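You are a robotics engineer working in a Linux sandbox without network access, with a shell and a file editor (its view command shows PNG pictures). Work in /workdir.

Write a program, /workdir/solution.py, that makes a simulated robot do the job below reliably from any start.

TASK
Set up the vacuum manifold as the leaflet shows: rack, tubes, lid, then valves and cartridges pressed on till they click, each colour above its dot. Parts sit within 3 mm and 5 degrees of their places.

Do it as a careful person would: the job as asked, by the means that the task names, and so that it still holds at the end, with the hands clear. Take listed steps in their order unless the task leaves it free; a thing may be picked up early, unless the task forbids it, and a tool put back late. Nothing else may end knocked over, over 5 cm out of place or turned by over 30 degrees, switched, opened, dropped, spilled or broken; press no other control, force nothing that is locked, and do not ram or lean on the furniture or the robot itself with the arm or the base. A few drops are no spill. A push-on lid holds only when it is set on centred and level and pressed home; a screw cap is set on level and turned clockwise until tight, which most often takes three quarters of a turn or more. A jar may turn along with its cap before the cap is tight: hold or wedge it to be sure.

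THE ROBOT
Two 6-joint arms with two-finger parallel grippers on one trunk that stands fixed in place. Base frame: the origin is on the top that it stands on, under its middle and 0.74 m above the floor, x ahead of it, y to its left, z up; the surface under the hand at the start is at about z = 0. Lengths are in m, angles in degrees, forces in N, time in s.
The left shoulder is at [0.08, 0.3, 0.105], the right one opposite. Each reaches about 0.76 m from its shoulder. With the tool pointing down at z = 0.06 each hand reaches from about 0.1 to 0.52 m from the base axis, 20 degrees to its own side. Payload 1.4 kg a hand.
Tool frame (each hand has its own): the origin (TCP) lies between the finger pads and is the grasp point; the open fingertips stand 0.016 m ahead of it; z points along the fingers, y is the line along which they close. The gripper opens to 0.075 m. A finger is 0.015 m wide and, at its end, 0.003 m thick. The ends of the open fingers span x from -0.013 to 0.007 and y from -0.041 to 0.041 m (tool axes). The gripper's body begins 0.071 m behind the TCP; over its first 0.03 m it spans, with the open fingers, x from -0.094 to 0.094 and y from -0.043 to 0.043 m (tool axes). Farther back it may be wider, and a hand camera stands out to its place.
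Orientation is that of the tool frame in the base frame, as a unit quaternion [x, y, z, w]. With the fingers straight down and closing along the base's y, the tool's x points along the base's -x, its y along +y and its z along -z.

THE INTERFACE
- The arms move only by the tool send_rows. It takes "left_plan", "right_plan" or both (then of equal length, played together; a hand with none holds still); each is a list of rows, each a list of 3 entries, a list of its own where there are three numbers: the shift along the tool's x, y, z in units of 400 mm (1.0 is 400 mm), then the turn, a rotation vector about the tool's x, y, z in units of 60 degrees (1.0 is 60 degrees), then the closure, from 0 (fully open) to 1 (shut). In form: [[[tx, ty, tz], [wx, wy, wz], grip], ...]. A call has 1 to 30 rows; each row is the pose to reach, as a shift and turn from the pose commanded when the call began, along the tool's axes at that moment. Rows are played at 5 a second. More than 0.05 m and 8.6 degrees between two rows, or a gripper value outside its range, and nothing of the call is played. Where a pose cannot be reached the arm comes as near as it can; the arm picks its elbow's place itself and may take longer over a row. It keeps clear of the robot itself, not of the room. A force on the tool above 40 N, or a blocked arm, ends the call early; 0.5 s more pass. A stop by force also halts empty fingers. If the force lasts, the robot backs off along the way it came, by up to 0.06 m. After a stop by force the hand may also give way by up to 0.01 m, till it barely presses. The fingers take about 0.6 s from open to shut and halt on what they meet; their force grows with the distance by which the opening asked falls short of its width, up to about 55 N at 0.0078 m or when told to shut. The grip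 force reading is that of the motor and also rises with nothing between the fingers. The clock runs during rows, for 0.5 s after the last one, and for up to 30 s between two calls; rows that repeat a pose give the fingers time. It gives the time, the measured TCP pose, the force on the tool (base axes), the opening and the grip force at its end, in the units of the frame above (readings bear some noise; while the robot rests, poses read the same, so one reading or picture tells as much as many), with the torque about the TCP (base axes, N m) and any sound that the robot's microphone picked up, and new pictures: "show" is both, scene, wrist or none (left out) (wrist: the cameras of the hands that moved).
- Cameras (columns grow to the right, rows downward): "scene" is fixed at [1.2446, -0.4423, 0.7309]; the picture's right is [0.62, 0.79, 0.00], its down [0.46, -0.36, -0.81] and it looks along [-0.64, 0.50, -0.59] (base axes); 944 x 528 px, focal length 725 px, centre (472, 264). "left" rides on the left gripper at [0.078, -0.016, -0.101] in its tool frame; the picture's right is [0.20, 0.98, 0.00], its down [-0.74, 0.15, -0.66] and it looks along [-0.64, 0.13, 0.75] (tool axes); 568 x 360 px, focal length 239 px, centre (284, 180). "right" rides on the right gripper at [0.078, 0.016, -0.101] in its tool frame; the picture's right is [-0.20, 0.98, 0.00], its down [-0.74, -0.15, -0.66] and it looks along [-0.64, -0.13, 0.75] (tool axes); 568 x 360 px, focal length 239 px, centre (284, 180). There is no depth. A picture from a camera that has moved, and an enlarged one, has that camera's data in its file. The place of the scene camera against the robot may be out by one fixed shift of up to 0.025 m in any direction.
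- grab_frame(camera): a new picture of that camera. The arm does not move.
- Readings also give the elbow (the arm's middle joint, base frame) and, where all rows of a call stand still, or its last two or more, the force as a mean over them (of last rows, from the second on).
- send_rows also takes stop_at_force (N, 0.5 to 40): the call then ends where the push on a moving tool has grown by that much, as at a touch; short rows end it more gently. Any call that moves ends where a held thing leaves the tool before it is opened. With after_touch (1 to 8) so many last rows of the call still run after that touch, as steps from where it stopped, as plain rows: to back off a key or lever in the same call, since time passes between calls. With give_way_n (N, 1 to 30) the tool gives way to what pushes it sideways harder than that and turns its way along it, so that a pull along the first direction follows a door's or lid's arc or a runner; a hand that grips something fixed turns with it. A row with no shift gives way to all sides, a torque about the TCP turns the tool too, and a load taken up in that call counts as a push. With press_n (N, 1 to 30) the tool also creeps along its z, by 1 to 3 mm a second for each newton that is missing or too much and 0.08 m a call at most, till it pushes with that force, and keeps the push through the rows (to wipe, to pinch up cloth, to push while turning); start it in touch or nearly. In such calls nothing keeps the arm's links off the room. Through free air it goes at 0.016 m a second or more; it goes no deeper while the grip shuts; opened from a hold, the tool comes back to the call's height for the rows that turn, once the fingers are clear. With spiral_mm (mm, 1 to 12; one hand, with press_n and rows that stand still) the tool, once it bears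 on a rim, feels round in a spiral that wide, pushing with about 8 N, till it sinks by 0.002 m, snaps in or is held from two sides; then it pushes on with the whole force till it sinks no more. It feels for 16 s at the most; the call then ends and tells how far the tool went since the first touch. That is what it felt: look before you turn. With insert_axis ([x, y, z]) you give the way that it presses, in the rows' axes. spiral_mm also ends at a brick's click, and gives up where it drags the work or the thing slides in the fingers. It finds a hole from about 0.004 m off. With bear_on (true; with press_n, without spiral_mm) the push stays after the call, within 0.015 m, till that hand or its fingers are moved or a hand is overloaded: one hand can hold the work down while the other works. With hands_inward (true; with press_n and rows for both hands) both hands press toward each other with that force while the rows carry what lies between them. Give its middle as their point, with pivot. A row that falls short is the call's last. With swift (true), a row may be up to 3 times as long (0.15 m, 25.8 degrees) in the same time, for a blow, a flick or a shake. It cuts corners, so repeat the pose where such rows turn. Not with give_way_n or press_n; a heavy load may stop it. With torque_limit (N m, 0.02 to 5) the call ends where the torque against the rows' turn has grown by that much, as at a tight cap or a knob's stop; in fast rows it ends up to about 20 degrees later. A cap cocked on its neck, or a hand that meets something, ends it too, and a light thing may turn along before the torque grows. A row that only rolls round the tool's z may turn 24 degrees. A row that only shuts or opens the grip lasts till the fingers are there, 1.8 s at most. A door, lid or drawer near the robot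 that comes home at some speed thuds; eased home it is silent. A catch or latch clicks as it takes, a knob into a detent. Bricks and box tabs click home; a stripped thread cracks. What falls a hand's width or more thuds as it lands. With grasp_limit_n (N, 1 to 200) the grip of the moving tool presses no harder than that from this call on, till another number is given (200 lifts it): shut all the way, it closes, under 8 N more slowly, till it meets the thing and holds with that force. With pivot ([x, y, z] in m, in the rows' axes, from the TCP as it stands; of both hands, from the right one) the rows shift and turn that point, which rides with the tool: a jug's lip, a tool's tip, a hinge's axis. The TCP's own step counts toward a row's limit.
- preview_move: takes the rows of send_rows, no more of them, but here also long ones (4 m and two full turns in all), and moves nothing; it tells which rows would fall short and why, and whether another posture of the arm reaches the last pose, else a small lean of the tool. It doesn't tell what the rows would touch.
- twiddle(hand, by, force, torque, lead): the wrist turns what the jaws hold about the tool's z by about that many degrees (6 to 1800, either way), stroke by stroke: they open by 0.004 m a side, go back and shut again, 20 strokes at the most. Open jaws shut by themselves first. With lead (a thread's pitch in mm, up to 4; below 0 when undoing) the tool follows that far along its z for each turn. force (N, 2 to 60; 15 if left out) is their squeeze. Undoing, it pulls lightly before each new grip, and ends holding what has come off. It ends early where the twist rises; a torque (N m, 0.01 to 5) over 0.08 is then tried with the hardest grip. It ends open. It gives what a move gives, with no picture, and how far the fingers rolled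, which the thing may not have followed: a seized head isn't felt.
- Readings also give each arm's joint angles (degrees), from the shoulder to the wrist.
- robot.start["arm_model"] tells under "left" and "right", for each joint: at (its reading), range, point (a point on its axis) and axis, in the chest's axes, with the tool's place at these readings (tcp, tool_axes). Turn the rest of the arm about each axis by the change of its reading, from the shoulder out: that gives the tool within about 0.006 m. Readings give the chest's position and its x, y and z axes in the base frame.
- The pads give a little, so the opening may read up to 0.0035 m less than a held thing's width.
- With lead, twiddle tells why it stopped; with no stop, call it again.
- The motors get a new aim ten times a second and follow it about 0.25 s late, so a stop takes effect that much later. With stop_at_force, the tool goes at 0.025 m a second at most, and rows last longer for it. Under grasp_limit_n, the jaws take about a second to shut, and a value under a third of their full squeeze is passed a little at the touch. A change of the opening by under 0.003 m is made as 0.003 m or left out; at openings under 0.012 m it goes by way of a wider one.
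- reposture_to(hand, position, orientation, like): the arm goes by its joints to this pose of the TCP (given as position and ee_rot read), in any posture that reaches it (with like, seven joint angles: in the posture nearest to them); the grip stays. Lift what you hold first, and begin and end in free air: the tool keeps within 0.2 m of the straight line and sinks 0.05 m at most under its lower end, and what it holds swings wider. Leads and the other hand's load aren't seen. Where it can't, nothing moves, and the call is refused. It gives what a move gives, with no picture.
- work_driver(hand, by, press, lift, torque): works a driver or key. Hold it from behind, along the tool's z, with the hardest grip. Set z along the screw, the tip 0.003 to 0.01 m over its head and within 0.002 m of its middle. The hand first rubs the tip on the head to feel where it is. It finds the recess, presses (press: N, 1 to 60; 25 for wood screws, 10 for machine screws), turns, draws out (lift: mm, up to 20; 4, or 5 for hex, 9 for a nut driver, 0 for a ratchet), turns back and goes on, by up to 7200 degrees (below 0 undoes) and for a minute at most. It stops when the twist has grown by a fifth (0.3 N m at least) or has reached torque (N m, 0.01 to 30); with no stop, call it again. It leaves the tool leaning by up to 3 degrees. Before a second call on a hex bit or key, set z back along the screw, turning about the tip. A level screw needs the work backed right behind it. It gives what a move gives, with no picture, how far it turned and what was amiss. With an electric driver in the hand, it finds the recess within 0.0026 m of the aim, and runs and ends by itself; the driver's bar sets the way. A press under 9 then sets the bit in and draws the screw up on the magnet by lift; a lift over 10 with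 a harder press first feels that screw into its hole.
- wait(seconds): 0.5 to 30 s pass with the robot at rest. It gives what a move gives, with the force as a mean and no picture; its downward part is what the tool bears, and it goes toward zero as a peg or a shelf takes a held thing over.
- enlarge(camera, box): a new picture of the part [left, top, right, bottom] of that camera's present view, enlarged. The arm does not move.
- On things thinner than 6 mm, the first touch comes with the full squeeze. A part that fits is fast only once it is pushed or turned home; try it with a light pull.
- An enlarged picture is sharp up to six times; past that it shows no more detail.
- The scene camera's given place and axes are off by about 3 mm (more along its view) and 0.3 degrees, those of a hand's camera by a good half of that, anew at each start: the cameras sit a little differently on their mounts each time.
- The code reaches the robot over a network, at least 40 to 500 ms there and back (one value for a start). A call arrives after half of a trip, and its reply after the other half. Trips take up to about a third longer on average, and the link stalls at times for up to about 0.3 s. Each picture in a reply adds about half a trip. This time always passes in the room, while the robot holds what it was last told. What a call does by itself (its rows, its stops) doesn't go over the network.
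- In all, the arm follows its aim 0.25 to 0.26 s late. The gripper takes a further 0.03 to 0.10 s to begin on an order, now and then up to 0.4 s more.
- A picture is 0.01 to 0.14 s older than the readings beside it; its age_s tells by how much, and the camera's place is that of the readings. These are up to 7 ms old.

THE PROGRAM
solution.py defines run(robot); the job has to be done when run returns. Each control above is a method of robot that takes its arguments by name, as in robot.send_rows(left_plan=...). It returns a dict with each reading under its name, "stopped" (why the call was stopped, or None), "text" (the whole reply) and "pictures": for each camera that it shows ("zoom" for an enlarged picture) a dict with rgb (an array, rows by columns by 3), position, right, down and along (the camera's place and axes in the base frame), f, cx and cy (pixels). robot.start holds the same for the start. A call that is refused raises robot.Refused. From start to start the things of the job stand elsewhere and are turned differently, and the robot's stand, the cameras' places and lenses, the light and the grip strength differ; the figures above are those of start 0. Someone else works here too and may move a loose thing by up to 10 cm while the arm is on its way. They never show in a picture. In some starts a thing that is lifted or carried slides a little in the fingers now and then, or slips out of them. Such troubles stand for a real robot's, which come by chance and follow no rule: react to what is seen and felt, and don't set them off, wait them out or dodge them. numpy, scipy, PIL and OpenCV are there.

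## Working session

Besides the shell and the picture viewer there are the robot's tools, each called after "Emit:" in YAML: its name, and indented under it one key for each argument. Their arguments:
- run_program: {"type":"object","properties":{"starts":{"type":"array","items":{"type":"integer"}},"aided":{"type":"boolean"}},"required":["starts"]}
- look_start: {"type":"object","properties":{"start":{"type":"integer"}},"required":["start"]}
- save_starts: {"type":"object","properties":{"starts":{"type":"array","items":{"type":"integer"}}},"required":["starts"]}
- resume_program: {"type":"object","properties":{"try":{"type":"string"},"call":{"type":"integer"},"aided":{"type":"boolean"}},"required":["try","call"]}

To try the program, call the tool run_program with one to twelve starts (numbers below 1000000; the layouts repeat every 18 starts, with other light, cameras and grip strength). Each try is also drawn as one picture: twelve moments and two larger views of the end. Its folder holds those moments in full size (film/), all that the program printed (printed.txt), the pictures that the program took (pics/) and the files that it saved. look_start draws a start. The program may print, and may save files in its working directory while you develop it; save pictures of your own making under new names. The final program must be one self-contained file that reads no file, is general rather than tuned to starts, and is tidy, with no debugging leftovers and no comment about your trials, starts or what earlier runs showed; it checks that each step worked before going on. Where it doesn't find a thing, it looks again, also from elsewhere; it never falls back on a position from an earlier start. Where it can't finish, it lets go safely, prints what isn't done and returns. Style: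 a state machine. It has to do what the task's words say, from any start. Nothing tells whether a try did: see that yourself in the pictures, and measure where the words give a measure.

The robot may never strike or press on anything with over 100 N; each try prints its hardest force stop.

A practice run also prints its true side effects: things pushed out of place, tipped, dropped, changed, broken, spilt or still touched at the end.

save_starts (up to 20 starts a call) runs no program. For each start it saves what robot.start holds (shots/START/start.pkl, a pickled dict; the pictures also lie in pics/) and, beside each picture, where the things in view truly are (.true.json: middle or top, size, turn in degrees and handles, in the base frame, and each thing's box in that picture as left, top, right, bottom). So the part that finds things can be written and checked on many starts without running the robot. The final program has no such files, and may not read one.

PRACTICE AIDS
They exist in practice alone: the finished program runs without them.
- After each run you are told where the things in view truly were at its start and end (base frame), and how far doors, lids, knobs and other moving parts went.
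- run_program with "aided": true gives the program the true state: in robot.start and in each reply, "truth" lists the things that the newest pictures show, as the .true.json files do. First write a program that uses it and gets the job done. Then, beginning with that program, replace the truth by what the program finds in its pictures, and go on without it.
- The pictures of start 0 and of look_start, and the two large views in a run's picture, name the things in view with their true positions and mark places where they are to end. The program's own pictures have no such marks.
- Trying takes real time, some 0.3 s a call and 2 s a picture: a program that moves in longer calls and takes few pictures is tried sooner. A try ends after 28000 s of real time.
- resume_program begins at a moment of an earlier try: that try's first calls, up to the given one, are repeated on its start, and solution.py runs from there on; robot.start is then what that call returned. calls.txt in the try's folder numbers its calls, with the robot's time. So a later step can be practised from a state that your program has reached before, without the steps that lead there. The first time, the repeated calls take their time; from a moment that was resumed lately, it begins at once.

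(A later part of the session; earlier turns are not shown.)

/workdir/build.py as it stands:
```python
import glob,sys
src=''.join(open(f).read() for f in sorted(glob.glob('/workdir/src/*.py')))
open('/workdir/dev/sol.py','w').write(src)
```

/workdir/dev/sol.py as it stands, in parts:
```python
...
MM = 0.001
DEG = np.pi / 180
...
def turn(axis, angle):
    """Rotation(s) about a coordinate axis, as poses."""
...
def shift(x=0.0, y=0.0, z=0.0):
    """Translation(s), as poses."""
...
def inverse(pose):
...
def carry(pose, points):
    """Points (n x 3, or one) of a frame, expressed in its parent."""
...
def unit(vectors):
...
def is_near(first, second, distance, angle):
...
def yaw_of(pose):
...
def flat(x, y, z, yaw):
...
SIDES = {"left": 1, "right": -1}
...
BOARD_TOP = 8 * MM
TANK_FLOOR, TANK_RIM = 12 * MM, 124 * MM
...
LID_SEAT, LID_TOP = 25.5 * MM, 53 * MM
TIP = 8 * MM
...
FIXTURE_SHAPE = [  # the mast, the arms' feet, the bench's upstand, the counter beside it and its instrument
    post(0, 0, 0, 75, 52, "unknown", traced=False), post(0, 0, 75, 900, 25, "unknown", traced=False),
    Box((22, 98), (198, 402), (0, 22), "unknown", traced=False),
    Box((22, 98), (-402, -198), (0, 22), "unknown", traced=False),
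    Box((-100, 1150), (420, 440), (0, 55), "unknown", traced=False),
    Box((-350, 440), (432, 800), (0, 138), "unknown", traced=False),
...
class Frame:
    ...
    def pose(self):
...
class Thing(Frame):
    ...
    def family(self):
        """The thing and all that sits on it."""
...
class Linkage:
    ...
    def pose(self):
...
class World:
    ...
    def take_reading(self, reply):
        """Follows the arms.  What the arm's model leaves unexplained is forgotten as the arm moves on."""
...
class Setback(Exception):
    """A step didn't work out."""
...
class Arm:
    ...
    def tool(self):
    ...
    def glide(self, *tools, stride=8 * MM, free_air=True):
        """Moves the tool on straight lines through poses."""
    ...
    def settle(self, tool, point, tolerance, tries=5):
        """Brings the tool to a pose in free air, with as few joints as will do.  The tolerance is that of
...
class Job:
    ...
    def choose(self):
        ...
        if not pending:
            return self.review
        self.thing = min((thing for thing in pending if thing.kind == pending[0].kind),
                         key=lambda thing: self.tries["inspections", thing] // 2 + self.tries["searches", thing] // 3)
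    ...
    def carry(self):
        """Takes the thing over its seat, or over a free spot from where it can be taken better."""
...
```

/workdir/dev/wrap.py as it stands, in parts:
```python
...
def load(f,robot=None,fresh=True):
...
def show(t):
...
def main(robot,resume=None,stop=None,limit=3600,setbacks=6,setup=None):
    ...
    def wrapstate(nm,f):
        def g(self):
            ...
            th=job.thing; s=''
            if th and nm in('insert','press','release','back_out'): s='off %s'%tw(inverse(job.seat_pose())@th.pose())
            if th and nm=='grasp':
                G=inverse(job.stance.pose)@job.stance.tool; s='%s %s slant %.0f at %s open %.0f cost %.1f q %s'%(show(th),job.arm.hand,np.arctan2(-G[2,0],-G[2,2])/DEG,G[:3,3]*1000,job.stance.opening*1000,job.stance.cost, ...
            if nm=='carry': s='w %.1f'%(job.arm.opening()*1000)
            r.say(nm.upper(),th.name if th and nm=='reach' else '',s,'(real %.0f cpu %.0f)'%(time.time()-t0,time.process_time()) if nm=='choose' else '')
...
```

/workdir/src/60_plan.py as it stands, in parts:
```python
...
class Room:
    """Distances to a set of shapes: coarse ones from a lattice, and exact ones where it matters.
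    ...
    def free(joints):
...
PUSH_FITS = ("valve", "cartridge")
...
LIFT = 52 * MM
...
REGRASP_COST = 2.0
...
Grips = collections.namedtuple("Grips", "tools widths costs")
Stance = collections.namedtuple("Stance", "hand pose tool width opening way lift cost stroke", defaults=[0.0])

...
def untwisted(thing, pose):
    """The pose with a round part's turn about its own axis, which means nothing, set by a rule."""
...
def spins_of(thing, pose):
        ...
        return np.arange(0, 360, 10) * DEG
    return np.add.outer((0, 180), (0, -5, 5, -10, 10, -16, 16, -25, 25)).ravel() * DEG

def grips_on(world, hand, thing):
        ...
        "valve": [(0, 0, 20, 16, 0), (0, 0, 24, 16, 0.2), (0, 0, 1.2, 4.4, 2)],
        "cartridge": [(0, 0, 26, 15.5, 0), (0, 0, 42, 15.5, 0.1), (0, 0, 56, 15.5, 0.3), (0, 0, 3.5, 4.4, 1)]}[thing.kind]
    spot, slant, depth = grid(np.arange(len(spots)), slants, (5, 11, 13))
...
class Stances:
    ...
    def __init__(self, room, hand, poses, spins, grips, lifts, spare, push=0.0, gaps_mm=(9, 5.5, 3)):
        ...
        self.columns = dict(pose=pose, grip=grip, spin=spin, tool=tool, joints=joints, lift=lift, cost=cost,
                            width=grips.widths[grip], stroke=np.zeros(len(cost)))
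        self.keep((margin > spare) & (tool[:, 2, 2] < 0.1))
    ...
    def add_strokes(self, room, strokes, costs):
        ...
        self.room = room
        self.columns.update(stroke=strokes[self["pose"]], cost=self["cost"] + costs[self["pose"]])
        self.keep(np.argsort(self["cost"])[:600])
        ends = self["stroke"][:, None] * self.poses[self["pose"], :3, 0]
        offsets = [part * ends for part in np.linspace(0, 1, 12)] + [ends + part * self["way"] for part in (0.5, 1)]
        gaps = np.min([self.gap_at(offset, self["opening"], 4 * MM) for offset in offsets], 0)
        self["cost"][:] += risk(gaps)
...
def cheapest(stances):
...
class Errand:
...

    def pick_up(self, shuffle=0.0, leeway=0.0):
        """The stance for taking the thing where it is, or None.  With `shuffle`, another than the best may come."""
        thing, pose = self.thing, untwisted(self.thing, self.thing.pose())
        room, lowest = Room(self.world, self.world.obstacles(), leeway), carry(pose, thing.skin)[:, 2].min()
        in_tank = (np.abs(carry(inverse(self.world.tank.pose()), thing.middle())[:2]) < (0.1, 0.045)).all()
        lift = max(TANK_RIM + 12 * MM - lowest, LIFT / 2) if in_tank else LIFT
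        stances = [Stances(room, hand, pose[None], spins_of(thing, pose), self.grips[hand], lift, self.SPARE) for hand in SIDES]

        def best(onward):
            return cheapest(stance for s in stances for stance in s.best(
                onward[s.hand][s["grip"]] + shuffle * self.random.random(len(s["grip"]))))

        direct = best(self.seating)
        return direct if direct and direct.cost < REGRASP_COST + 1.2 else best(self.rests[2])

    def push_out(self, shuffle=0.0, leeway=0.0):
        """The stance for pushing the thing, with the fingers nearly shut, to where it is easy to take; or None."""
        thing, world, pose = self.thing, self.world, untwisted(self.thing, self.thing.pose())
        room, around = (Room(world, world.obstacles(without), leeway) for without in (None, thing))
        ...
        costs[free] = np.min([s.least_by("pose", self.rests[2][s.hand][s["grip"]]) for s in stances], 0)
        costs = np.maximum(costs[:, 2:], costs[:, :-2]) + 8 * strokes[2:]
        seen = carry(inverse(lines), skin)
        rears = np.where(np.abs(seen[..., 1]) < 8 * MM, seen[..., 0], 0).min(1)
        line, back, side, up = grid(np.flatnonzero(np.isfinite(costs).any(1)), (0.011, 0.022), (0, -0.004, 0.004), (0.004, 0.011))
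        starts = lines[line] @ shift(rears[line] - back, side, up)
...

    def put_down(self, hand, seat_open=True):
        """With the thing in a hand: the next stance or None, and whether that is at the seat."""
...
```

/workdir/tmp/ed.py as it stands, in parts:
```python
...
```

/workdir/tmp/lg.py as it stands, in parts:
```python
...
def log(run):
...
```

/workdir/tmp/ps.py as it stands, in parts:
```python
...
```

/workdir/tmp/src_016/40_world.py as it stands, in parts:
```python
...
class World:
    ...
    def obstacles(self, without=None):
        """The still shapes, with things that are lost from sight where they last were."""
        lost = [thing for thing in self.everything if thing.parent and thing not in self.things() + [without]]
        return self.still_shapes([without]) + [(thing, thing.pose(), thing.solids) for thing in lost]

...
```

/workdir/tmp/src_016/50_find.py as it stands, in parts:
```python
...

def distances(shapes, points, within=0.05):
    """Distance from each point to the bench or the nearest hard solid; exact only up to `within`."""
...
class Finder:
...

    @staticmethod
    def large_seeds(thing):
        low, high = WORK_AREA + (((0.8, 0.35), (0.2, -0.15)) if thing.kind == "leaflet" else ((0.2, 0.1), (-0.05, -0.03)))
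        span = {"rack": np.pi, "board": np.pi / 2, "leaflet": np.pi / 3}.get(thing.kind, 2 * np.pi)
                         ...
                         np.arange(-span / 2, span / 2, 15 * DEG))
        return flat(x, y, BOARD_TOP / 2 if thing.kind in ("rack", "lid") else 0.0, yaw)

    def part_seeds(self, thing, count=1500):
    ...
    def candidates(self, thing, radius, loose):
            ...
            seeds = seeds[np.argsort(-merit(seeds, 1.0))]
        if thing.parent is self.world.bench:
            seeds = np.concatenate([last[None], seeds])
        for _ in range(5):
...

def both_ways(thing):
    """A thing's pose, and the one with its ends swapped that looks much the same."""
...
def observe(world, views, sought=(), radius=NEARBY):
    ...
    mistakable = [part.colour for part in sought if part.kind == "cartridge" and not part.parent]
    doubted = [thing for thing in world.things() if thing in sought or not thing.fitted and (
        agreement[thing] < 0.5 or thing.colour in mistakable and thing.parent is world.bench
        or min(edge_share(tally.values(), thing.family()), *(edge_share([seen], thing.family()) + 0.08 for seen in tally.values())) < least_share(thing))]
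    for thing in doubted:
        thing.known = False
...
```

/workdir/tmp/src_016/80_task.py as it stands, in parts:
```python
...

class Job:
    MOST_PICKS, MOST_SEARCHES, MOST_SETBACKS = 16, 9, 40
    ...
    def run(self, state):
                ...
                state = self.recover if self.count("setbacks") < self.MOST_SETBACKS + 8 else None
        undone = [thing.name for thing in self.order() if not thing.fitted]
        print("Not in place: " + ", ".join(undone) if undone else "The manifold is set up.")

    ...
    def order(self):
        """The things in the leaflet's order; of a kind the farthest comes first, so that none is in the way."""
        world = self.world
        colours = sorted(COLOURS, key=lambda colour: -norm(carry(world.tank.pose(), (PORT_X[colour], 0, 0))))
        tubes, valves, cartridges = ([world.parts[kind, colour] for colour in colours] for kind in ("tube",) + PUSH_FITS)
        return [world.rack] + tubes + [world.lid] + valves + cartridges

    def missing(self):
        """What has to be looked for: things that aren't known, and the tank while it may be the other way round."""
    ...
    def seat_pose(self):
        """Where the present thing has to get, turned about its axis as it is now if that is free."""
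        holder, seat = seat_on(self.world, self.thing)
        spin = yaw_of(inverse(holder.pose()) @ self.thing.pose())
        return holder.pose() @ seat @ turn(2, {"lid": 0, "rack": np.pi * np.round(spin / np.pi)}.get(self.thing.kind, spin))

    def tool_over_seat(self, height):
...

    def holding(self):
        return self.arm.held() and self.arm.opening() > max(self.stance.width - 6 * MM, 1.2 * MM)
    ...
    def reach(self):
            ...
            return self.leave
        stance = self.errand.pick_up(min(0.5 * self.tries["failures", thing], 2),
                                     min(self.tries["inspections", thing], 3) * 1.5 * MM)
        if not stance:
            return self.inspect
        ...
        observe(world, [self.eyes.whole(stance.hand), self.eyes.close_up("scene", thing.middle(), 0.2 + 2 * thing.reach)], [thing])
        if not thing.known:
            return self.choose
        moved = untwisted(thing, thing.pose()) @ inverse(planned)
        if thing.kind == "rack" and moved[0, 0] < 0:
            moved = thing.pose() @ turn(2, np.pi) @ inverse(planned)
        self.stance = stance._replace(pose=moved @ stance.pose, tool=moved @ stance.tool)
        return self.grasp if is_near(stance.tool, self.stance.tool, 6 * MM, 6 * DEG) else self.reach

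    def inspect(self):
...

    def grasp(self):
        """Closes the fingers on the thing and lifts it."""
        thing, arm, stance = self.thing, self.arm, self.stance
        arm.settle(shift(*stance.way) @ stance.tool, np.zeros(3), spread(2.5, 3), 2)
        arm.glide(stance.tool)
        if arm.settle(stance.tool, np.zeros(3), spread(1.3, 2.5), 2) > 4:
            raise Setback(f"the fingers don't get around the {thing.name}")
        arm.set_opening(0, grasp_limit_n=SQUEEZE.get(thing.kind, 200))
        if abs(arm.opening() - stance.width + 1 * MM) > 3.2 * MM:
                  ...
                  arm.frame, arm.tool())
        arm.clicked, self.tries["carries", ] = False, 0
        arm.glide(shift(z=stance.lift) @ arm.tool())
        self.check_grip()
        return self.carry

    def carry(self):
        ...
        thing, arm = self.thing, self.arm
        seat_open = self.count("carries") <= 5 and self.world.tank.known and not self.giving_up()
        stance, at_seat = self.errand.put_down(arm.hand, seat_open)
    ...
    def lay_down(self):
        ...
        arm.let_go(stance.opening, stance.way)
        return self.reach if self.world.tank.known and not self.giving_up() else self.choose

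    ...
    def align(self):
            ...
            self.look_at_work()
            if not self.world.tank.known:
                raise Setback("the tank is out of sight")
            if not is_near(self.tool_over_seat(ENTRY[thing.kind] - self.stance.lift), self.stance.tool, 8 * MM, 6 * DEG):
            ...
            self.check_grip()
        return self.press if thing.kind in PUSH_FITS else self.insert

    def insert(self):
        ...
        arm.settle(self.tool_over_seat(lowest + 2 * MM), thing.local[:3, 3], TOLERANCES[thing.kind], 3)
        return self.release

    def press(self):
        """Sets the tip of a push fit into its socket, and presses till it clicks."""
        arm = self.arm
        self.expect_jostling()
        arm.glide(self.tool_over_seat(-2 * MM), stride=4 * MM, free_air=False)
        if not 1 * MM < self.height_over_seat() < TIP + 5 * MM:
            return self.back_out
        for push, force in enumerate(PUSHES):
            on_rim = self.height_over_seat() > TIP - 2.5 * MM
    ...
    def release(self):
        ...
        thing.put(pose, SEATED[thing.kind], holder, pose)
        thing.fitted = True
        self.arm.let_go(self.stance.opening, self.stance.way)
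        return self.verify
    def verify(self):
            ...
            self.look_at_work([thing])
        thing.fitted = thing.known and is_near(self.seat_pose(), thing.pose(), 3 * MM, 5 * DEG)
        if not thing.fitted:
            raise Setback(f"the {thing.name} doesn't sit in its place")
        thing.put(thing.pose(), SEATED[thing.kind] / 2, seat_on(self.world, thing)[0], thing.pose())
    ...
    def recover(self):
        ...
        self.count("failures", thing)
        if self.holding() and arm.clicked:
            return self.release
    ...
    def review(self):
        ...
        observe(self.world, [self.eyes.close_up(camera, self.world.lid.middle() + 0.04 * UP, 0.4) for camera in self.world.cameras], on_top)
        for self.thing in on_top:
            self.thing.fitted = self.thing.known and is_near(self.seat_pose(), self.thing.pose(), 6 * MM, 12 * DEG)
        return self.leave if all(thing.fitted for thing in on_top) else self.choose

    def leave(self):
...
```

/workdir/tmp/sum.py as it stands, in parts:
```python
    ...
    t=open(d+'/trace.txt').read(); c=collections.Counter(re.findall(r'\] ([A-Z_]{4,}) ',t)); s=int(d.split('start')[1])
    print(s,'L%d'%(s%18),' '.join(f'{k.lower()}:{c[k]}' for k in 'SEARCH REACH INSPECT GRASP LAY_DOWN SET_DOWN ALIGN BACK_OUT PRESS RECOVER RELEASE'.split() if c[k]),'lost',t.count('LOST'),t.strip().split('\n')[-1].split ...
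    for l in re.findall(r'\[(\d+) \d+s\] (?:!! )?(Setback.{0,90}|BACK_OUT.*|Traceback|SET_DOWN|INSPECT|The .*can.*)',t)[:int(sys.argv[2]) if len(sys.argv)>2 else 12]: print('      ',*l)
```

```bash
cd /workdir/tmp; cat > e1.py <<'E'
from ed import *
ed('60_plan.py','(0, -0.004, 0.004)','np.linspace(-0.007, 0.007, 5)')
E
python3 e1.py; cd ..; python3 build.py; cd tmp; python3 ps.py 16_10:309 "yellow valve" 16_12:546 "green cartridge" 16_7:537 "yellow cartridge" 2>&1 | tail -20;  python3 p7.py 16_7:537 "yellow cartridge" | head -1
```

```text
yellow valve@bench [404.2 -43.1   7.8] l89.9 y0.6
2.3s ('right', array([411.1, -24.1,  11. ]), 90, 'stroke', 96, 'z', array([ 0.4,  0.4, -0.8]), 'x', array([ 0. , -0.9, -0.4]), np.float64(4.7), array([ 0.,  0., 45.]), array([ 41.2,  18.4, 113.1,  14.6,  -0.9, -43.1]))
2.6s ('right', array([404. , -13.1,  11. ]), 120, 'stroke', 107, 'z', array([ 0. ,  0.8, -0.6]), 'x', array([ 0.4, -0.6, -0.7]), np.float64(4.3), array([ -1. , -19. ,  40.8]), array([ 27.7,  20.9, 114.5,  13.9, -41.2, -70.1]))
green cartridge@bench [276.9  41.6  17. ] l87.9 y177.4
1.5s ('left', array([324.9,  48.5,  18.7]), 0, 'stroke', 136, 'z', array([ 0., -0., -1.]), 'x', array([-1.,  0., -0.]), np.float64(5.6), array([ 0.,  0., 45.]), array([-39.7,  30. ,  87.4,  63.4,   0.8, -39.4]))
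1.7s ('left', array([335.9,  48.5,  18.7]), 0, 'stroke', 147, 'z', array([ 0.4, -0. , -0.9]), 'x', array([-0.9,  0. , -0.4]), np.float64(5.0), array([ 0.,  0., 45.]), array([-47.2,  14.6, 109.4,  39.1, -17.2, -44.5]))
yellow cartridge@bench [139.3  43.5  16.9] l88.0 y177.9
1.6s ('right', array([187.3,  50.7,  18.6]), 0, 'stroke', 66, 'z', array([ 0.,  0., -1.]), 'x', array([-1., -0., -0.]), np.float64(35.3), array([ 0.,  0., 45.]), array([63.3, 29.3, 88.9, 62.3, -0.3, 63.1]))
1.7s ('right', array([187.3,  50.7,  18.6]), 0, 'stroke', 66, 'z', array([ 0.,  0., -1.]), 'x', array([-1., -0., -0.]), np.float64(17.7), array([ 0.,  0., 45.]), array([63.3, 29.3, 88.9, 62.3, -0.3, 63.1]))
[ -26.2   22.4   15.4 -123.9    2.5  128.4] ['stand@bench [202.5  19.9  23.1] l0.1 y0.1', 'tank@bench [470.9  13.   62.4] l0.1 y-12.2', 'leaflet@bench [810.  228.1 130. ] l0.0 y-3.9', 'board@bench [461.6 240.9   3.8] l0.1 y0.2', 'yellow cartridge@bench [139.3  43.5  16.9] l88.0 y177.9']
```

```bash
cd /workdir/tmp; (python3 dry.py 14_0 14_1 15_2 15_3 15_4 14_5 16_6 16_7 15_8 > d1.txt 2>&1 &  python3 dry.py 16_9 16_10 16_11 16_12 16_13 14_14 14_15 14_16 16_17 > d2.txt 2>&1; wait); cat d1.txt d2.txt
```

```text
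14_0 rack:L60(2)d30 rT:R75(2)d20 yT:L60(1) gT:L60(1) bT:L48(1) lid:L35(7)R20(4)L60(1) rV:R54(5)R82(1) yV:L54(1) gV:R135(5)L67(1) bV:R54(1) rC:R82(1) yC:R-40(4)L67(1) gC:R-40(4)L60(1) bC:L60(2) 29s
14_1 rack:L54(1) bT:R75(1)d20 gT:L60(1) yT:L54(1) rT:L48(1) lid:L60(1) bV:R54(4)R60(1) gV:L54(1) yV:R67(1) rV:L60(1) bC:L60(2) gC:R-40(4)L67(1) yC:L67(2) rC:L60(2) 26s
15_2 rack:L67(4)R67(1) bT:R82(3)d30 gT:R67(2) yT:R60(1) rT:R60(1) lid:L20(4)R60(1) bV:R54(5)R82(2) gV:L54(5)L82(1) yV:R60(2) rV:R135(5)L75(1) bC:L90(2) gC:R-40(5)L82(1) yC:R-40(4)L75(1) rC:L82(1) 41s
15_3 rack:L60(1) bT:L75(2)d20 gT:L60(1) yT:L54(1) rT:L48(1) lid:L0(5)L54(1) bV:L90(2) gV:L54(1) yV:R135(7)L82(1) rV:L54(1) bC:L90(2) gC:R-40(4)L60(1) yC:R-40(4)L60(1) rC:L75(1) 30s
15_4 rack:L67(1) bT:L67(2) gT:L60(1) yT:R60(1) rT:R60(1) lid:L20(4)R60(1) bV:L54(5)L75(1) gV:L54(1) yV:R54(1) rV:L54(1) bC:L90(3) gC:R-90(11~1.5)L90(1) yC:L90(3) rC:L90(3) 27s
14_5 rack:L67(3)R60(1) bT:R75(2)d20 gT:R60(1) yT:R54(1) rT:R48(1) lid:L35(4)R60(1) bV:L54(5)L75(1) gV:R54(1) yV:R54(1) rV:R82(1) bC:L75(1) gC:R-40(4)L75(1) yC:L67(2) rC:R90(1) 30s
16_6 rack:L67(1) bT:L75(2)d20 gT:L67(1) yT:R60(1) rT:R60(1) lid:L54(7)R0(4)L60(1) bV:R54(5)R82(1) gV:L54(1) yV:R54(1) rV:L60(1) bC:L82(1) gC:R-40(4)L82(1) yC:R-40(4)L75(1) rC:L82(1) 31s
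16_7 rack:R54(1) bT:L48(1) gT:L48(1) yT:R48(1) rT:L42(1) lid:L54(5)^R67(1) bV:L54(1) gV:R54(1) yV:L54(1) rV:L54(1) bC:L75(1) gC:L-40(5)R60(1) yC:L-90(9~3)L60(1) rC:R60(2) 35s
15_8 rack:L75(4)R60(1) rT:R54(1) yT:R67(1) gT:R67(1) bT:R67(1) lid:L67(2) rV:R54(1) yV:R54(1) gV:R54(1) bV:R54(1) rC:R90(2) yC:R-40(4)L82(1) gC:R-40(4)L75(1) bC:L-90(4)R90(1) 32s
/workdir/tmp/dry.py:6: RuntimeWarning: invalid value encountered in arccos
  G=inverse(s.pose)@s.tool; return np.arccos(-G[2,2])/DEG*(-1 if G[2,0]>0 else 1)
16_9 rack:L67(1) bT:L75(2)d20 gT:L67(1) yT:L60(1) rT:L54(1) lid:L42(7)Rnan(4)R60(1) bV:L54(5)L82(1) gV:R82(5) yV:R54(1) rV:L60(2) bC:R90(3) gC:L75(4) yC:R-40(4)L60(1) rC:L60(1) 27s
16_10 rack:L54(1) bT:L60(1) gT:L60(1) yT:R60(1) rT:L48(1) lid:R60(1) bV:R54(1) gV:L54(1) yV:NOPICK rV:L54(1) bC:L-120(5)L67(1) gC:R-40(4)L60(1) yC:R-40(4)L60(1) rC:L90(2) 31s
16_11 rack:L48(5)R67(2)d20 rT:L67(1) yT:R67(1) gT:R67(1) bT:R60(1) lid:L60(6)^R82(2) rV:R135(5)L67(1) yV:R54(1) gV:R54(1) bV:R54(1) rC:R90(4) yC:L-40(4)R82(1) gC:L-40(4)R82(1) bC:L82(1) 37s
16_12 rack:R82(3)d30 rT:R75(2)d20 yT:R60(1) gT:R60(1) bT:R60(1) lid:L20(4)R60(1) rV:L54(5)L82(2) yV:R54(1) gV:R54(2) bV:L54(1) rC:L135(5)R67(1) yC:R-40(4)L75(1) gC:L-90(10~3)L67(1) bC:R60(2) 33s
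16_13 rack:L60(1) bT:R75(2)d20 gT:R60(1) yT:R54(1) rT:R48(1) lid:L20(4)R54(1) bV:R54(2) gV:R54(1) yV:L135(11)R75(1) rV:L54(1) bC:R82(1) gC:R-40(5)L60(1) yC:R-40(4)L60(1) rC:R90(1) 31s
14_14 rack:L67(1) bT:L82(3)d30 gT:R60(1) yT:L90(3)d30 rT:R54(2) lid:L67(1) bV:L82(1) gV:R54(1) yV:R54(1) rV:L90(2) bC:NOPICK gC:R-40(4)L67(1) yC:NOPICK rC:L90(3) 23s
14_15 rack:R67(1) bT:R75(2)d20 gT:R67(1) yT:R60(1) rT:R60(1) lid:L20(4)R60(1) bV:L54(5)L82(1) gV:R54(1) yV:R54(1) rV:L54(1) bC:R82(2) gC:R-40(5)L67(1) yC:R-40(4)L67(1) rC:R82(1) 29s
14_16 rack:L54(1) bT:NOPICK gT:L60(1) yT:L54(1) rT:R-60(5)L75(2)d20 lid:L20(4)R60(1) bV:L60(2) gV:R54(2) yV:R54(1) rV:L54(1) bC:NOPICK gC:R-40(5)L82(1) yC:R-40(4)L60(1) rC:NOPICK 30s
16_17 rack:L60(1) bT:L75(2)d20 gT:L60(1) yT:L54(1) rT:L48(1) lid:L60(6)R60(2) bV:L54(5) gV:L54(1) yV:L120(4)L82(1) rV:L54(1) bC:L90(2) gC:R-40(4)L82(1) yC:L-40(4)R82(1) rC:R82(1) 31s
```

```bash
cd /workdir/tmp; cat > tg.py <<'E'
from ob import *
from lg import log
for a in sys.argv[1:]:
    run,ns=a.split(':'); L=log(run)
    for n in map(int,ns.split(',')):
        job,nm=W.load(rundir(run)+f'/snap/s{n}.pkl'); w=job.world; th=job.thing; h=job.arm.hand; S=inverse(w.stand.pose())
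        tip=lambda T:carry(S@T,(0,0,.018))*1000
        print(run,n,nm,'cart tip',carry(S@th.pose(),(0,0,0))*1000,'top',carry(S@th.pose(),(0,0,.074))*1000,'plan tip',tip(job.stance.tool),'z',(S@job.stance.tool)[:3,2].round(2)*100)
        for e in L[n+1:n+7]:
            if e['name']!='send_rows': break
            w.take_reading(e['r']); T={t['name']:t for t in e['r'].get('truth') or []}
            print('    ',e['n'],tip(w.hands[h].pose()),(S@w.hands[h].pose())[:3,2]*100,'open %.1f'%(w.openings[h]*1000),[np.array(T[k]['centre'])*1000 for k in T if 'stand' in k or k.startswith(th.colour) and k.endswith(th.kind)])
E
grep -n "GRASP.*slant -90" ../runs/015_start4/trace.txt | cut -c1-200; python3 tg.py 16_12:550,567,594 16_7:544,568
```

```text
231:[434 978s] GRASP  green cartridge@bench [254.5  48.9  16.9] l87.4 y-172.8 right slant -90 at [13.  -0.   5.5] open 10 cost 18.2 q [ 48.  35.  84.  54. -14.  42.] 
16_12 550 grasp cart tip [27.8 22.3 15.1] top [-46.   25.4  18.5] plan tip [22.  21.2 10.5] z [ -6. -27. -96.]
     551 [23.5 33.6 53.4] [ -5.  -26.8 -96.2] open 10.1 [array([280.,  43.,  17.])]
     552 [21.  22.6 17.8] [ -6.  -27.6 -95.9] open 10.3 [array([280.,  43.,  16.])]
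     553 [20.8 22.6 16.9] [ -6.4 -27.7 -95.9] open 10.6 [array([280.,  43.,  16.])]
     554 [20.7 22.7 16.7] [ -6.5 -27.6 -95.9] open 10.6 [array([280.,  43.,  16.])]
     555 [21.8 29.8 54.7] [ -5.9 -27.1 -96.1] open 10.1 [array([280.,  44.,  17.])]
16_12 567 grasp cart tip [26.8 22.4 15. ] top [-47.1  25.3  18.5] plan tip [21.  21.3 10.5] z [ -6. -27. -96.]
     568 [22.3 20.4 15.4] [ -5.7 -27.6 -95.9] open 9.8 [array([279.,  43.,  17.])]
     569 [21.9 20.4 15.3] [ -6.1 -27.8 -95.9] open 9.6 [array([279.,  43.,  17.])]
     570 [21.9 20.5 15.5] [ -6.5 -27.8 -95.8] open 9.6 [array([279.,  43.,  17.])]
     571 [22.6 19.9 14. ] [ -6.6 -27.9 -95.8] open 0.0 [array([279.,  44.,  18.])]
     572 [23.2 20.4 14.9] [ -6.3 -28.  -95.8] open 0.0 [array([279.,  44.,  19.])]
     573 [23.4 20.5 15.4] [ -6.3 -27.9 -95.8] open 9.4 [array([277.,  44.,  17.])]
16_12 594 grasp cart tip [24.2 22.2 15.1] top [-49.5  28.   18.6] plan tip [18.4 21.3 10.5] z [ -7. -27. -96.]
     595 [21.3 32.1 54.2] [ -6.8 -26.9 -96.1] open 10.1 [array([277.,  44.,  17.])]
     596 [19.1 20.5 14.9] [ -7. -27. -96.] open 9.1 [array([276.,  44.,  17.])]
     597 [19.2 20.9 14.8] [ -7.2 -27.1 -96. ] open 9.1 [array([276.,  44.,  17.])]
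     598 [19.2 20.5 14.8] [ -7.6 -27.4 -95.9] open 9.1 [array([276.,  44.,  17.])]
     599 [21.6 19.  11.7] [ -7.1 -27.8 -95.8] open 0.0 [array([280.,  47.,  27.])]
     600 [22.3 19.5 12.4] [ -6.9 -27.9 -95.8] open 0.0 [array([280.,  47.,  27.])]
16_7 544 grasp cart tip [-26.3  22.5  15.1] top [-100.1   25.2   18.1] plan tip [-32.   21.3  10.5] z [ -5. -28. -96.]
     545 [-31.   33.1  53.3] [ -5.  -26.6 -96.3] open 10.2 [array([126.,  44.,  17.])]
     546 [-32.5  22.7  18.5] [ -5.3 -27.7 -95.9] open 10.5 [array([126.,  44.,  16.])]
     547 [-32.8  22.6  17.5] [ -6.1 -27.6 -95.9] open 10.9 [array([126.,  44.,  15.])]
     548 [-32.6  22.8  17.2] [ -6.2 -27.3 -96. ] open 10.9 [array([126.,  44.,  15.])]
     549 [-31.2  30.6  50. ] [ -4.8 -27.3 -96.1] open 10.2 [array([126.,  44.,  17.])]
16_7 568 grasp cart tip [-30.   23.1  15.4] top [-103.9   22.6   18. ] plan tip [-35.7  22.2  10.7] z [ -3. -17. -98.]
     569 [-34.4  22.   10.2] [ -3.4 -17.  -98.5] open 9.6 [array([120.,  43.,  17.])]
     570 [-34.6  22.2  10.4] [ -3.4 -16.9 -98.5] open 9.6 [array([120.,  43.,  17.])]
     571 [-34.7  22.2  10.3] [ -3.6 -17.  -98.5] open 3.4 [array([119.,  43.,  17.])]
     572 [-34.2  22.9  61.2] [ -3.6 -16.7 -98.5] open 3.4 [array([119.,  43.,  68.])]
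     573 [ 40.3 238.8  25.8] [ -2.5  -4.7 -99.9] open 3.4 [array([217., 223.,  33.])]
```

```bash
cd /workdir/tmp; cat > e1.py <<'E'
from ed import *
ed('60_plan.py','(0, -5, 5, -10, 10, -16, 16, -25, 25)','(0, -6, 6, -11, 11, -17, 17, -25, 25)','(0, 0, 3.5, 4.4, 1)]','(0, 0, 1.2, 4.4, 1)]')
cut('60_plan.py','    def pick_up(self','    def push_out','''    def pick_up(self, shuffle=0.0, leeway=0.0):
        """The stance for taking the thing where it is, or None.  With `shuffle`, another than the best may come;
        with `leeway`, the fingers may brush against what is around, and close a little off centre."""
        thing, pose = self.thing, untwisted(self.thing, self.thing.pose())
        room, lowest = Room(self.world, self.world.obstacles(), leeway), carry(pose, thing.skin)[:, 2].min()
        in_tank = (np.abs(carry(inverse(self.world.tank.pose()), thing.middle())[:2]) < (0.1, 0.045)).all()
        lift = max(TANK_RIM + 12 * MM - lowest, LIFT / 2) if in_tank else LIFT
        poses = pose @ shift(y=np.array([0, -1.4, 1.4] if leeway else [0]) * MM)
        stances = [Stances(room, hand, poses, spins_of(thing, pose), self.grips[hand], lift, self.SPARE) for hand in SIDES]

        def best(onward):
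            return cheapest(stance for s in stances for stance in s.best(
                onward[s.hand][s["grip"]] + 0.5 * (s["pose"] > 0) + shuffle * self.random.random(len(s["grip"]))))

        direct = best(self.seating)
        return direct if direct and direct.cost < REGRASP_COST + 1.2 else best(self.rests[2])

''')
ed('60_plan.py','''+ 8 * strokes[2:]
''','''+ 8 * strokes[2:] + REGRASP_COST
''',
'''    def put_down(self''','''    def first_move(self, failures, inspections):
        """The stance for taking the thing or, if that is risky or has failed, for pushing it out.
        A stance may be the tighter the more often the thing has been inspected."""
        options = min(0.5 * failures, 2), min(inspections + 1, 6) // 2 * 1.5 * MM
        stance = self.pick_up(*options)
        if not stance or stance.cost + failures > 7:
            push = self.push_out(*options)
            stance = push if push and (not stance or push.cost < stance.cost + failures) else stance
        return stance if stance and stance.cost < 9 + 7 * inspections else None

    def put_down(self''')
ed('40_world.py','''        """The still shapes, with things that are lost from sight where they last were."""
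        lost = [thing for thing in self.everything if thing.parent and thing not in self.things() + [without]]
        return self.still_shapes([without]) + [(thing, thing.pose(), thing.solids) for thing in lost]''',
'''        """The still shapes but for a thing and what sits on it; what is lost from sight counts where it last was."""
        others = [thing for thing in self.everything if thing.parent and without not in thing.lineage()]
        return [(thing, thing.pose(), thing.solids) for thing in others] + [(None, np.eye(4), FIXTURE_SHAPE)]''')
ed('80_task.py','''        stance = self.errand.pick_up(min(0.5 * self.tries["failures", thing], 2),
                                     min(self.tries["inspections", thing], 3) * 1.5 * MM)
''','''        stance = self.errand.first_move(self.tries["failures", thing], self.tries["inspections", thing])
''',
'''        return self.grasp if is_near(stance.tool, self.stance.tool, 6 * MM, 6 * DEG) else self.reach
''','''        if not is_near(stance.tool, self.stance.tool, 6 * MM, 6 * DEG):
            return self.reach
        if stance.stroke:
            self.stance = stance
        return self.push_out if stance.stroke else self.grasp
''',
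'''    def grasp(self):
        """Closes the fingers on the thing and lifts it."""
        thing, arm, stance = self.thing, self.arm, self.stance
        arm.settle(shift(*stance.way) @ stance.tool, np.zeros(3), spread(2.5, 3), 2)
        arm.glide(stance.tool)
        if arm.settle(stance.tool, np.zeros(3), spread(1.3, 2.5), 2) > 4:
            raise Setback(f"the fingers don't get around the {thing.name}")
''','''    def push_out(self):
        """Pushes the thing out into the open."""
        thing, arm, stance = self.thing, self.arm, self.stance
        stroke = shift(*stance.stroke * stance.pose[:3, 0])
        self.come_in()
        arm.glide(stroke @ stance.tool, stride=5 * MM, free_air=False)
        arm.glide(shift(*stance.way - 5 * MM * stance.pose[:3, 0]) @ arm.tool())
        thing.put(stroke @ thing.pose(), spread(5, 10))
        self.count("failures", thing)
        return self.inspect

    def grasp(self):
        """Closes the fingers on the thing and lifts it, unless it only has to be pressed home."""
        thing, arm, stance = self.thing, self.arm, self.stance
        self.come_in()
''',
'''        arm.clicked, self.tries["carries", ] = False, 0
''','''        arm.clicked, self.tries["carries", ] = False, 0
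        if self.in_socket():
            return self.press
''',
'''    def holding(self):''','''    def in_socket(self):
        return self.thing.kind in PUSH_FITS and is_near(self.seat_pose(), self.thing.pose(), TIP - 2 * MM, 8 * DEG)

    def come_in(self):
        """Brings the hand the last way to its stance."""
        arm, stance = self.arm, self.stance
        arm.settle(shift(*stance.way) @ stance.tool, np.zeros(3), spread(2.5, 3), 2)
        arm.glide(stance.tool)
        if arm.settle(stance.tool, np.zeros(3), spread(1.3, 2.5), 2) > 4:
            raise Setback(f"the fingers don't get to the {self.thing.name}")

    def holding(self):''')
E
python3 e1.py; cd ..; python3 build.py; cd tmp; cat > ps.py <<'E'
from ob import *
for a,nm in zip(sys.argv[1::2],sys.argv[2::2]):
    run,n=a.split(':')
    job,_=W.load(rundir(run)+f'/snap/s{n}.pkl'); w=job.world; th=[t for t in w.everything if t.name==nm][0]; print(W.show(th))
    e=Errand(w,th,np.random.default_rng(0)); e.rests; S=inverse(w.stand.pose())
    for lw in (0,1.5):
      for f in e.pick_up,e.push_out:
        t=time.time(); s=f(0,lw*MM); print(lw,f.__name__,'%.1fs'%(time.time()-t),*(s and (s.hand,'tip',carry(S@s.tool,(0,0,.018))*1000,'dir',s.pose[:2,0],'stroke',round(s.stroke*1000),'z',(S@s.tool)[:3,2]*100,'open %.0f'%(s.opening*1000),'cost',round(s.cost,1),s.way*1000) or ()))
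E
ls ../runs/016_start13/snap | grep s3[3-5]; python3 ps.py 15_4:434 "green cartridge" 16_12:546 "green cartridge" 16_7:537 "yellow cartridge" 16_13:329 "yellow valve" 2>&1 | tail -20
```

```text
s331.pkl
s334.pkl
s337.pkl
s344.pkl
s35.pkl
s350.pkl
s351.pkl
s357.pkl
green cartridge@bench [254.5  48.9  16.9] l87.4 y-172.8
0 pick_up 0.2s right tip [-6.6 36.5 10.5] dir [ 0.1 -0.3] stroke 0 z [ -8.1  28.4 -95.6] open 10 cost 12.8 [ 1.8 -6.5 44.5]
0 push_out 1.4s left tip [ 6.3 30.6 19.1] dir [ 1. -0.] stroke 96 z [   0.    -0.1 -100. ] open 6 cost 6.2 [ 0.  0. 45.]
1.5 pick_up 0.3s right tip [-6.6 36.5 10.5] dir [ 0.1 -0.3] stroke 0 z [ -8.1  28.4 -95.6] open 10 cost 8.2 [ 1.8 -6.5 44.5]
1.5 push_out 1.7s left tip [17.5 30.6 18.2] dir [ 1. -0.] stroke 107 z [ 42.3  -0.1 -90.6] open 6 cost 5.7 [ 0.  0. 45.]
green cartridge@bench [276.9  41.6  17. ] l87.9 y177.4
0 pick_up 0.1s
0 push_out 1.9s left tip [37.  30.9 18.7] dir [ 1. -0.] stroke 136 z [   0.    -0.1 -100. ] open 6 cost 7.6 [ 0.  0. 45.]
1.5 pick_up 0.3s left tip [24.5 22.8 10.7] dir [0.  0.2] stroke 0 z [ -4.4 -19.  -98.1] open 10 cost 14.5 [ 1.8  7.7 44.3]
1.5 push_out 2.0s left tip [48.2 30.9 17.9] dir [ 1. -0.] stroke 147 z [ 42.3  -0.1 -90.6] open 6 cost 7.0 [ 0.  0. 45.]
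yellow cartridge@bench [139.3  43.5  16.9] l88.0 y177.9
0 pick_up 0.2s
0 push_out 2.1s right tip [-17.1  30.8  18.5] dir [1. 0.] stroke 66 z [  -0.    -0.2 -100. ] open 6 cost 37.3 [ 0.  0. 45.]
1.5 pick_up 0.3s left tip [-29.6  22.9  10.6] dir [0.  0.2] stroke 0 z [ -4.2 -19.1 -98.1] open 10 cost 13.3 [ 1.7  7.7 44.3]
1.5 push_out 2.3s right tip [-17.1  30.8  18.5] dir [1. 0.] stroke 66 z [  -0.    -0.2 -100. ] open 6 cost 19.7 [ 0.  0. 45.]
yellow valve@bench [431.8 -31.6   7.7] l90.0 y14.5
0 pick_up 0.1s left tip [151.  -47.1   2.6] dir [-0. -0.] stroke 0 z [ 68.3  18.1 -70.8] open 22 cost 10.9 [-16.7  -4.3  41.6]
0 push_out 2.9s right tip [152.  -17.6   9.3] dir [0.3 1. ] stroke 147 z [ 57.4  50.9 -64.1] open 6 cost 6.2 [ 0.  0. 45.]
1.5 pick_up 0.2s left tip [150.6 -45.8   2.6] dir [-0. -0.] stroke 0 z [ 68.3  18.1 -70.8] open 22 cost 10.5 [-16.7  -4.3  41.6]
1.5 push_out 3.0s right tip [149.2 -28.2   9.3] dir [0.3 1. ] stroke 136 z [ 57.4  50.9 -64.1] open 6 cost 6.2 [ 0.  0. 45.]
```

```bash
cd /workdir/tmp; cat > e1.py <<'E'
from ed import *
ed('60_plan.py','defaults=[0.0])','defaults=[np.zeros(3)])','stroke=np.zeros(len(cost)))','stroke=np.zeros((len(cost), 3)))',
'''stroke=strokes[self["pose"]], cost''','''stroke=(strokes[:, None] * self.poses[:, :3, 0])[self["pose"]], cost''',
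'''        ends = self["stroke"][:, None] * self.poses[self["pose"], :3, 0]
        offsets = [part * ends for part in np.linspace(0, 1, 12)] + [ends + part * self["way"] for part in (0.5, 1)]
''','''        offsets = [part * self["stroke"] for part in np.linspace(0, 1, 12)]
        offsets += [self["stroke"] + part * self["way"] for part in (0.5, 1)]
''')
ed('50_find.py','''    @staticmethod
    def large_seeds(thing):
''','''    def large_seeds(self, thing):
''','''        return flat(x, y, BOARD_TOP / 2 if thing.kind in ("rack", "lid") else 0.0, yaw)
''','''        seeds, tank = flat(x, y, BOARD_TOP / 2 if thing.kind in ("rack", "lid") else 0.0, yaw), self.world.tank
        if thing.kind == "lid" and tank.known:
            seeds[over_tank(tank, seeds[:, :3, 3]), 2, 3] = TANK_RIM - LID_SEAT
        return seeds
''','''def distances(''','''def over_tank(tank, points):
    return (np.abs(carry(inverse(tank.pose()), points)[..., :2]) < (0.1, 0.045)).all(-1)


def distances(''',
'''        if thing.parent is self.world.bench:
            seeds = np.concatenate''','''        if thing.parent is self.world.bench or thing.parent and not thing.colour:
            seeds = np.concatenate''',
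'''def both_ways(thing):''','''def edges_fit(tallies, thing):
    """Whether a thing's edges fit in each view and in all together, by themselves or along with what sits on it."""
    return any(min(edge_share(tallies, things), *(edge_share([tally], things) + 0.08 for tally in tallies)) >= least_share(thing)
               for things in ([thing], thing.family()))


def both_ways(thing):''',
'''    doubted = [thing for thing in world.things() if thing in sought or not thing.fitted and (
        agreement[thing] < 0.5 or thing.colour in mistakable and thing.parent is world.bench
        or min(edge_share(tally.values(), thing.family()), *(edge_share([seen], thing.family()) + 0.08 for seen in tally.values())) < least_share(thing))]
''','''    loose = [thing for thing in world.things() if not thing.fitted or thing is world.lid]
    doubted = [thing for thing in world.things() if thing in sought or thing in loose and (
        agreement[thing] < 0.5 or thing.colour in mistakable and thing.parent is world.bench or not edges_fit(tally.values(), thing))]
''')
ed('60_plan.py','''        in_tank = (np.abs(carry(inverse(self.world.tank.pose()), thing.middle())[:2]) < (0.1, 0.045)).all()
''','',' if in_tank else LIFT',' if over_tank(self.world.tank, thing.middle()) else LIFT')
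ed('80_task.py','''        if stance.stroke:
            self.stance = stance
        return self.push_out if stance.stroke else self.grasp
''','''        if stance.stroke.any():
            return self.push_out
        self.stance = stance._replace(pose=moved @ stance.pose, tool=moved @ stance.tool)
        return self.grasp
''','''        self.stance = stance._replace(pose=moved @ stance.pose, tool=moved @ stance.tool)
        if not is_near(stance.tool, self.stance.tool,''','''        if not is_near(stance.tool, moved @ stance.tool,''',
'''        stroke = shift(*stance.stroke * stance.pose[:3, 0])
''','','arm.glide(stroke @ stance.tool','arm.glide(shift(*stance.stroke) @ stance.tool','5 * MM * stance.pose[:3, 0]','5 * MM * unit(stance.stroke)',
'thing.put(stroke @','thing.put(shift(*stance.stroke) @',
'''        self.count("failures", thing)
        return self.inspect
''','''        return self.inspect
''',
'''self.order() if not thing.fitted]
        print''','''self.pending()]
        print''',
'''    def missing(self):''','''    def pending(self):
        """The things that haven't been fitted, or are no longer seen to be."""
        return [thing for thing in self.order()
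                if not (thing.fitted and thing.known and is_near(seated_pose(thing), thing.pose(), 6 * MM, 12 * DEG))]

    def seat_ready(self):
        """Whether all is in place that comes before the present thing."""
        return self.world.tank.known and self.pending()[0].kind == self.thing.kind and not self.giving_up()

    def missing(self):''',
'''        """Where the present thing has to get, turned about its axis as it is now if that is free."""
        holder, seat = seat_on(self.world, self.thing)
        spin = yaw_of(inverse(holder.pose()) @ self.thing.pose())
        return holder.pose() @ seat @ turn(2, {"lid": 0, "rack": np.pi * np.round(spin / np.pi)}.get(self.thing.kind, spin))
''','''        return seated_pose(self.thing)
''',
'''class Job:''','''def seated_pose(thing):
    """Where a thing has to get, turned about its axis as it is now if that is free."""
    holder, seat = seat_on(thing.world, thing)
    spin = yaw_of(inverse(holder.pose()) @ thing.pose())
    return holder.pose() @ seat @ turn(2, {"lid": 0, "rack": np.pi * np.round(spin / np.pi)}.get(thing.kind, spin))


class Job:''',
'''        world = self.world
        pending = [thing for thing in self.order() if not thing.fitted]
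''','''        world, pending = self.world, self.pending()
''',
'''        if not thing.known:
            return self.choose
        moved''','''        if not thing.known or thing not in self.pending() or not self.seat_ready():
            return self.choose
        moved''',
'''        arm.clicked, self.tries["carries", ] = False, 0
''','''        thing.fitted, arm.clicked, self.tries["carries", ] = False, False, 0
''',
'''<= 5 and self.world.tank.known and not self.giving_up()''','''<= 5 and self.seat_ready()''',
'''self.reach if self.world.tank.known and not self.giving_up() else''','''self.reach if self.seat_ready() else''',
'''            if not self.world.tank.known:
                raise Setback("the tank is out of sight")''','''            if not self.seat_ready():
                raise Setback(f"the seat of the {thing.name} isn't seen in its place")''',
'''        return self.press if thing.kind in PUSH_FITS else self.insert
''','''        return self.set_on if thing.kind in PUSH_FITS else self.insert
''',
'''    def press(self):
        """Sets the tip of a push fit into its socket, and presses till it clicks."""
        arm = self.arm
        self.expect_jostling()
        arm.glide(self.tool_over_seat(-2 * MM), stride=4 * MM, free_air=False)
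        if not 1 * MM < self.height_over_seat() < TIP + 5 * MM:
            return self.back_out
''','''    def set_on(self):
        """Sets the tip of a push fit on its socket, which has to hold it up."""
        self.expect_jostling()
        self.arm.glide(self.tool_over_seat(-2 * MM), stride=4 * MM, free_air=False)
        return self.press if 1 * MM < self.height_over_seat() < TIP + 5 * MM else self.back_out

    def press(self):
        """Presses a push fit till it clicks.  One that sticks halfway would take the lid along, so it is let go."""
        arm = self.arm
''',
'''                return self.release
        return self.back_out
''','''                return self.release
        return self.release if self.in_socket() else self.back_out
''',
'''        thing.fitted = True
''','''        thing.fitted = self.arm.clicked or thing.kind not in PUSH_FITS
''',
'''        thing.fitted = thing.known and is_near(self.seat_pose(), thing.pose(), 3 * MM, 5 * DEG)
        if not thing.fitted:
''','''        if thing.known and thing.kind not in PUSH_FITS:
            thing.fitted = is_near(self.seat_pose(), thing.pose(), 3 * MM, 5 * DEG)
        if thing in self.pending():
''',
'''        if self.holding() and arm.clicked:''','''        if self.holding() and (arm.clicked or self.in_socket()):''',
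'''        for self.thing in on_top:
            self.thing.fitted = self.thing.known and is_near(self.seat_pose(), self.thing.pose(), 6 * MM, 12 * DEG)
        return self.leave if all(thing.fitted for thing in on_top) else self.choose
''','''        return self.choose if self.pending() else self.leave
''')
E
python3 e1.py; cd ..; python3 build.py; cd tmp; python3 ob.py -v -q 16_7:405; grep -n "class Aspects" -A45 ../src/30_vision.py
```

```text
 cand lid 0.84 [446.  20. 126.] 1; 0.11 [372.  91.  26.] 3; 0.04 [571. -11.  30.] 3; 0.02 [415.  96.  25.] 2;
 cand board 0.10 [463. 244.   4.] 0; 0.10 [449. 257.   4.] 0; 0.10 [485. 216.   4.] 0; 0.08 [474. 192.   4.] 0;
found ['lid'] sure {'tank': 230, 'lid': 202, 'red valve': 156, 'yellow valve': 180, 'green valve': 162, 'blue valve': 232}
16_7 405 5.7s ['lid@bench [446.3  22.3 125.2] l0.8 y-12.7', 'red valve@hand [392.9   0.2 181.4] l1.3 y-52.0 [-0.3  0.  -1.8 -0.   0.9  0. ]', 'yellow valve@lid [424.9  26.8 157.9] l0.7 y-85.6', 'green valve@lid [467.8  17.  157.4] l0.7 y-91.3', 'blue valve@lid [510.6   7.4 157.4] l0.7 y-111.9']
233:class Aspects:
234-    """For each direction of view, points that a group of shapes shows, with their classes, and points
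235-    just outside of it, with the negative of the class that has to end before them."""
236-
237-    DIRECTIONS, COUNT, SIZE = sphere_points(300), 480, 80
238-
239-    def __init__(self, shapes, centre, reach):
240-        self.shapes, self.centre, self.reach = shapes, centre, reach
241-        self.points = np.zeros((len(self.DIRECTIONS), self.COUNT, 3), np.float32)
242-        self.classes = np.zeros(self.points.shape[:2], np.int8)
243-
244-    def take(self, eyes, count):
245-        nearest = ((eyes - self.centre) @ self.DIRECTIONS.T).argmax(1)
246-        for index in np.unique(nearest):
247-            if not self.classes[index, 0]:
248-                self.draw(index)
249-        return self.points[nearest, :count], self.classes[nearest, :count]
250-
251-    def draw(self, index):
252-        direction, border, aloft = self.DIRECTIONS[index], 3.5 * MM + 0.06 * self.reach, shift(z=5.0)
253-        steps = np.linspace(-1, 1, self.SIZE) * (self.reach + border)
254-        shapes = [(owner, aloft @ pose, solids) for owner, pose, solids in self.shapes]
255-        hits = Hits(shapes, carry(aloft, self.centre + 2 * direction),
256-                    unit(np.stack(grid(steps, steps), -1) @ ring(direction, 4)[:2] - 2 * direction))
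257-        gap, nearest = ndimage.distance_transform_edt((hits.shape < 0).reshape(self.SIZE, -1), steps[1] - steps[0],
258-                                                      return_indices=True)
259-        gap, nearest = gap.ravel(), (nearest[0] * self.SIZE + nearest[1]).ravel()
260-        classes = hits.classes()[nearest] * np.select([gap == 0, np.abs(gap / border - 0.75) < 0.3], [1, -1])
261-        shown = np.flatnonzero(classes)
262-        if not len(shown):
263-            self.points[index], self.classes[index] = self.centre, PAINT["white"]
264-            return
265-        inner = np.maximum(classes[shown], 0)
266-        weight = np.bincount(inner)[inner] ** -0.4
267-        weight[inner == 0] *= 0.5 * weight[inner > 0].sum() / weight[inner == 0].sum()
268-        marks = shown[np.searchsorted(np.cumsum(weight) / weight.sum(), np.arange(self.COUNT) * 0.618034 % 1)]
269-        hits.depth = hits.depth[nearest]
270-        self.points[index], self.classes[index] = hits.points()[marks] - aloft[:3, 3], classes[marks]
271-
272-
273-class Backdrop(Hits):
274-    """The model drawn coarsely into a view, to weigh what a thing would add to it."""
275-
276-    def __init__(self, view, shapes):
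277-        self.view, self.step = view, int(view.size[0] // 140)
278-        columns, rows = (np.arange(0, size, self.step) + (self.step - 1) / 2 for size in view.size)
```

```bash
cd /workdir/tmp; cat > e1.py <<'E'
from ed import *
ed('80_task.py','''        return self.choose if self.pending() else self.leave
''','''        return self.choose
''','''            return self.review
''','''            return self.review if self.count("reviews") == 1 else self.leave
''')
E
python3 e1.py; cd ..; python3 build.py; python3 - <<'E'
import re
s=open('/workdir/dev/wrap.py').read()
s=s.replace("nm in('insert','press',","nm in('insert','set_on','press',").replace("            if nm=='carry':","            if nm=='push_out': s='%s %s stroke %s cost %.1f'%(show(th),job.arm.hand,job.stance.stroke*1000,job.stance.cost)\n            if nm=='carry':")
open('/workdir/dev/wrap.py','w').write(s)
s=open('/workdir/tmp/sum.py').read().replace("INSPECT GRASP","INSPECT PUSH_OUT GRASP").replace("|INSPECT|","|INSPECT|PUSH_OUT.*|").replace("t.strip().split('\\n')[-1].split(']')[-1])","'fitted',t.strip().split('\\n')[-1].count(\"'\")//2,t.strip().split('\\n')[-1].split(']')[0],t.strip().split('\\n')[-1].split(']')[-1])")
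open('/workdir/tmp/sum.py','w').write(s)
E
python3 -m pyflakes dev/sol.py 2>&1 | head; cat solution.py
```

```text
python3.13: No module named pyflakes
import sys; sys.path.insert(0,'/workdir/dev')
import wrap
def run(robot): wrap.main(robot,limit=4200,setbacks=7)
```

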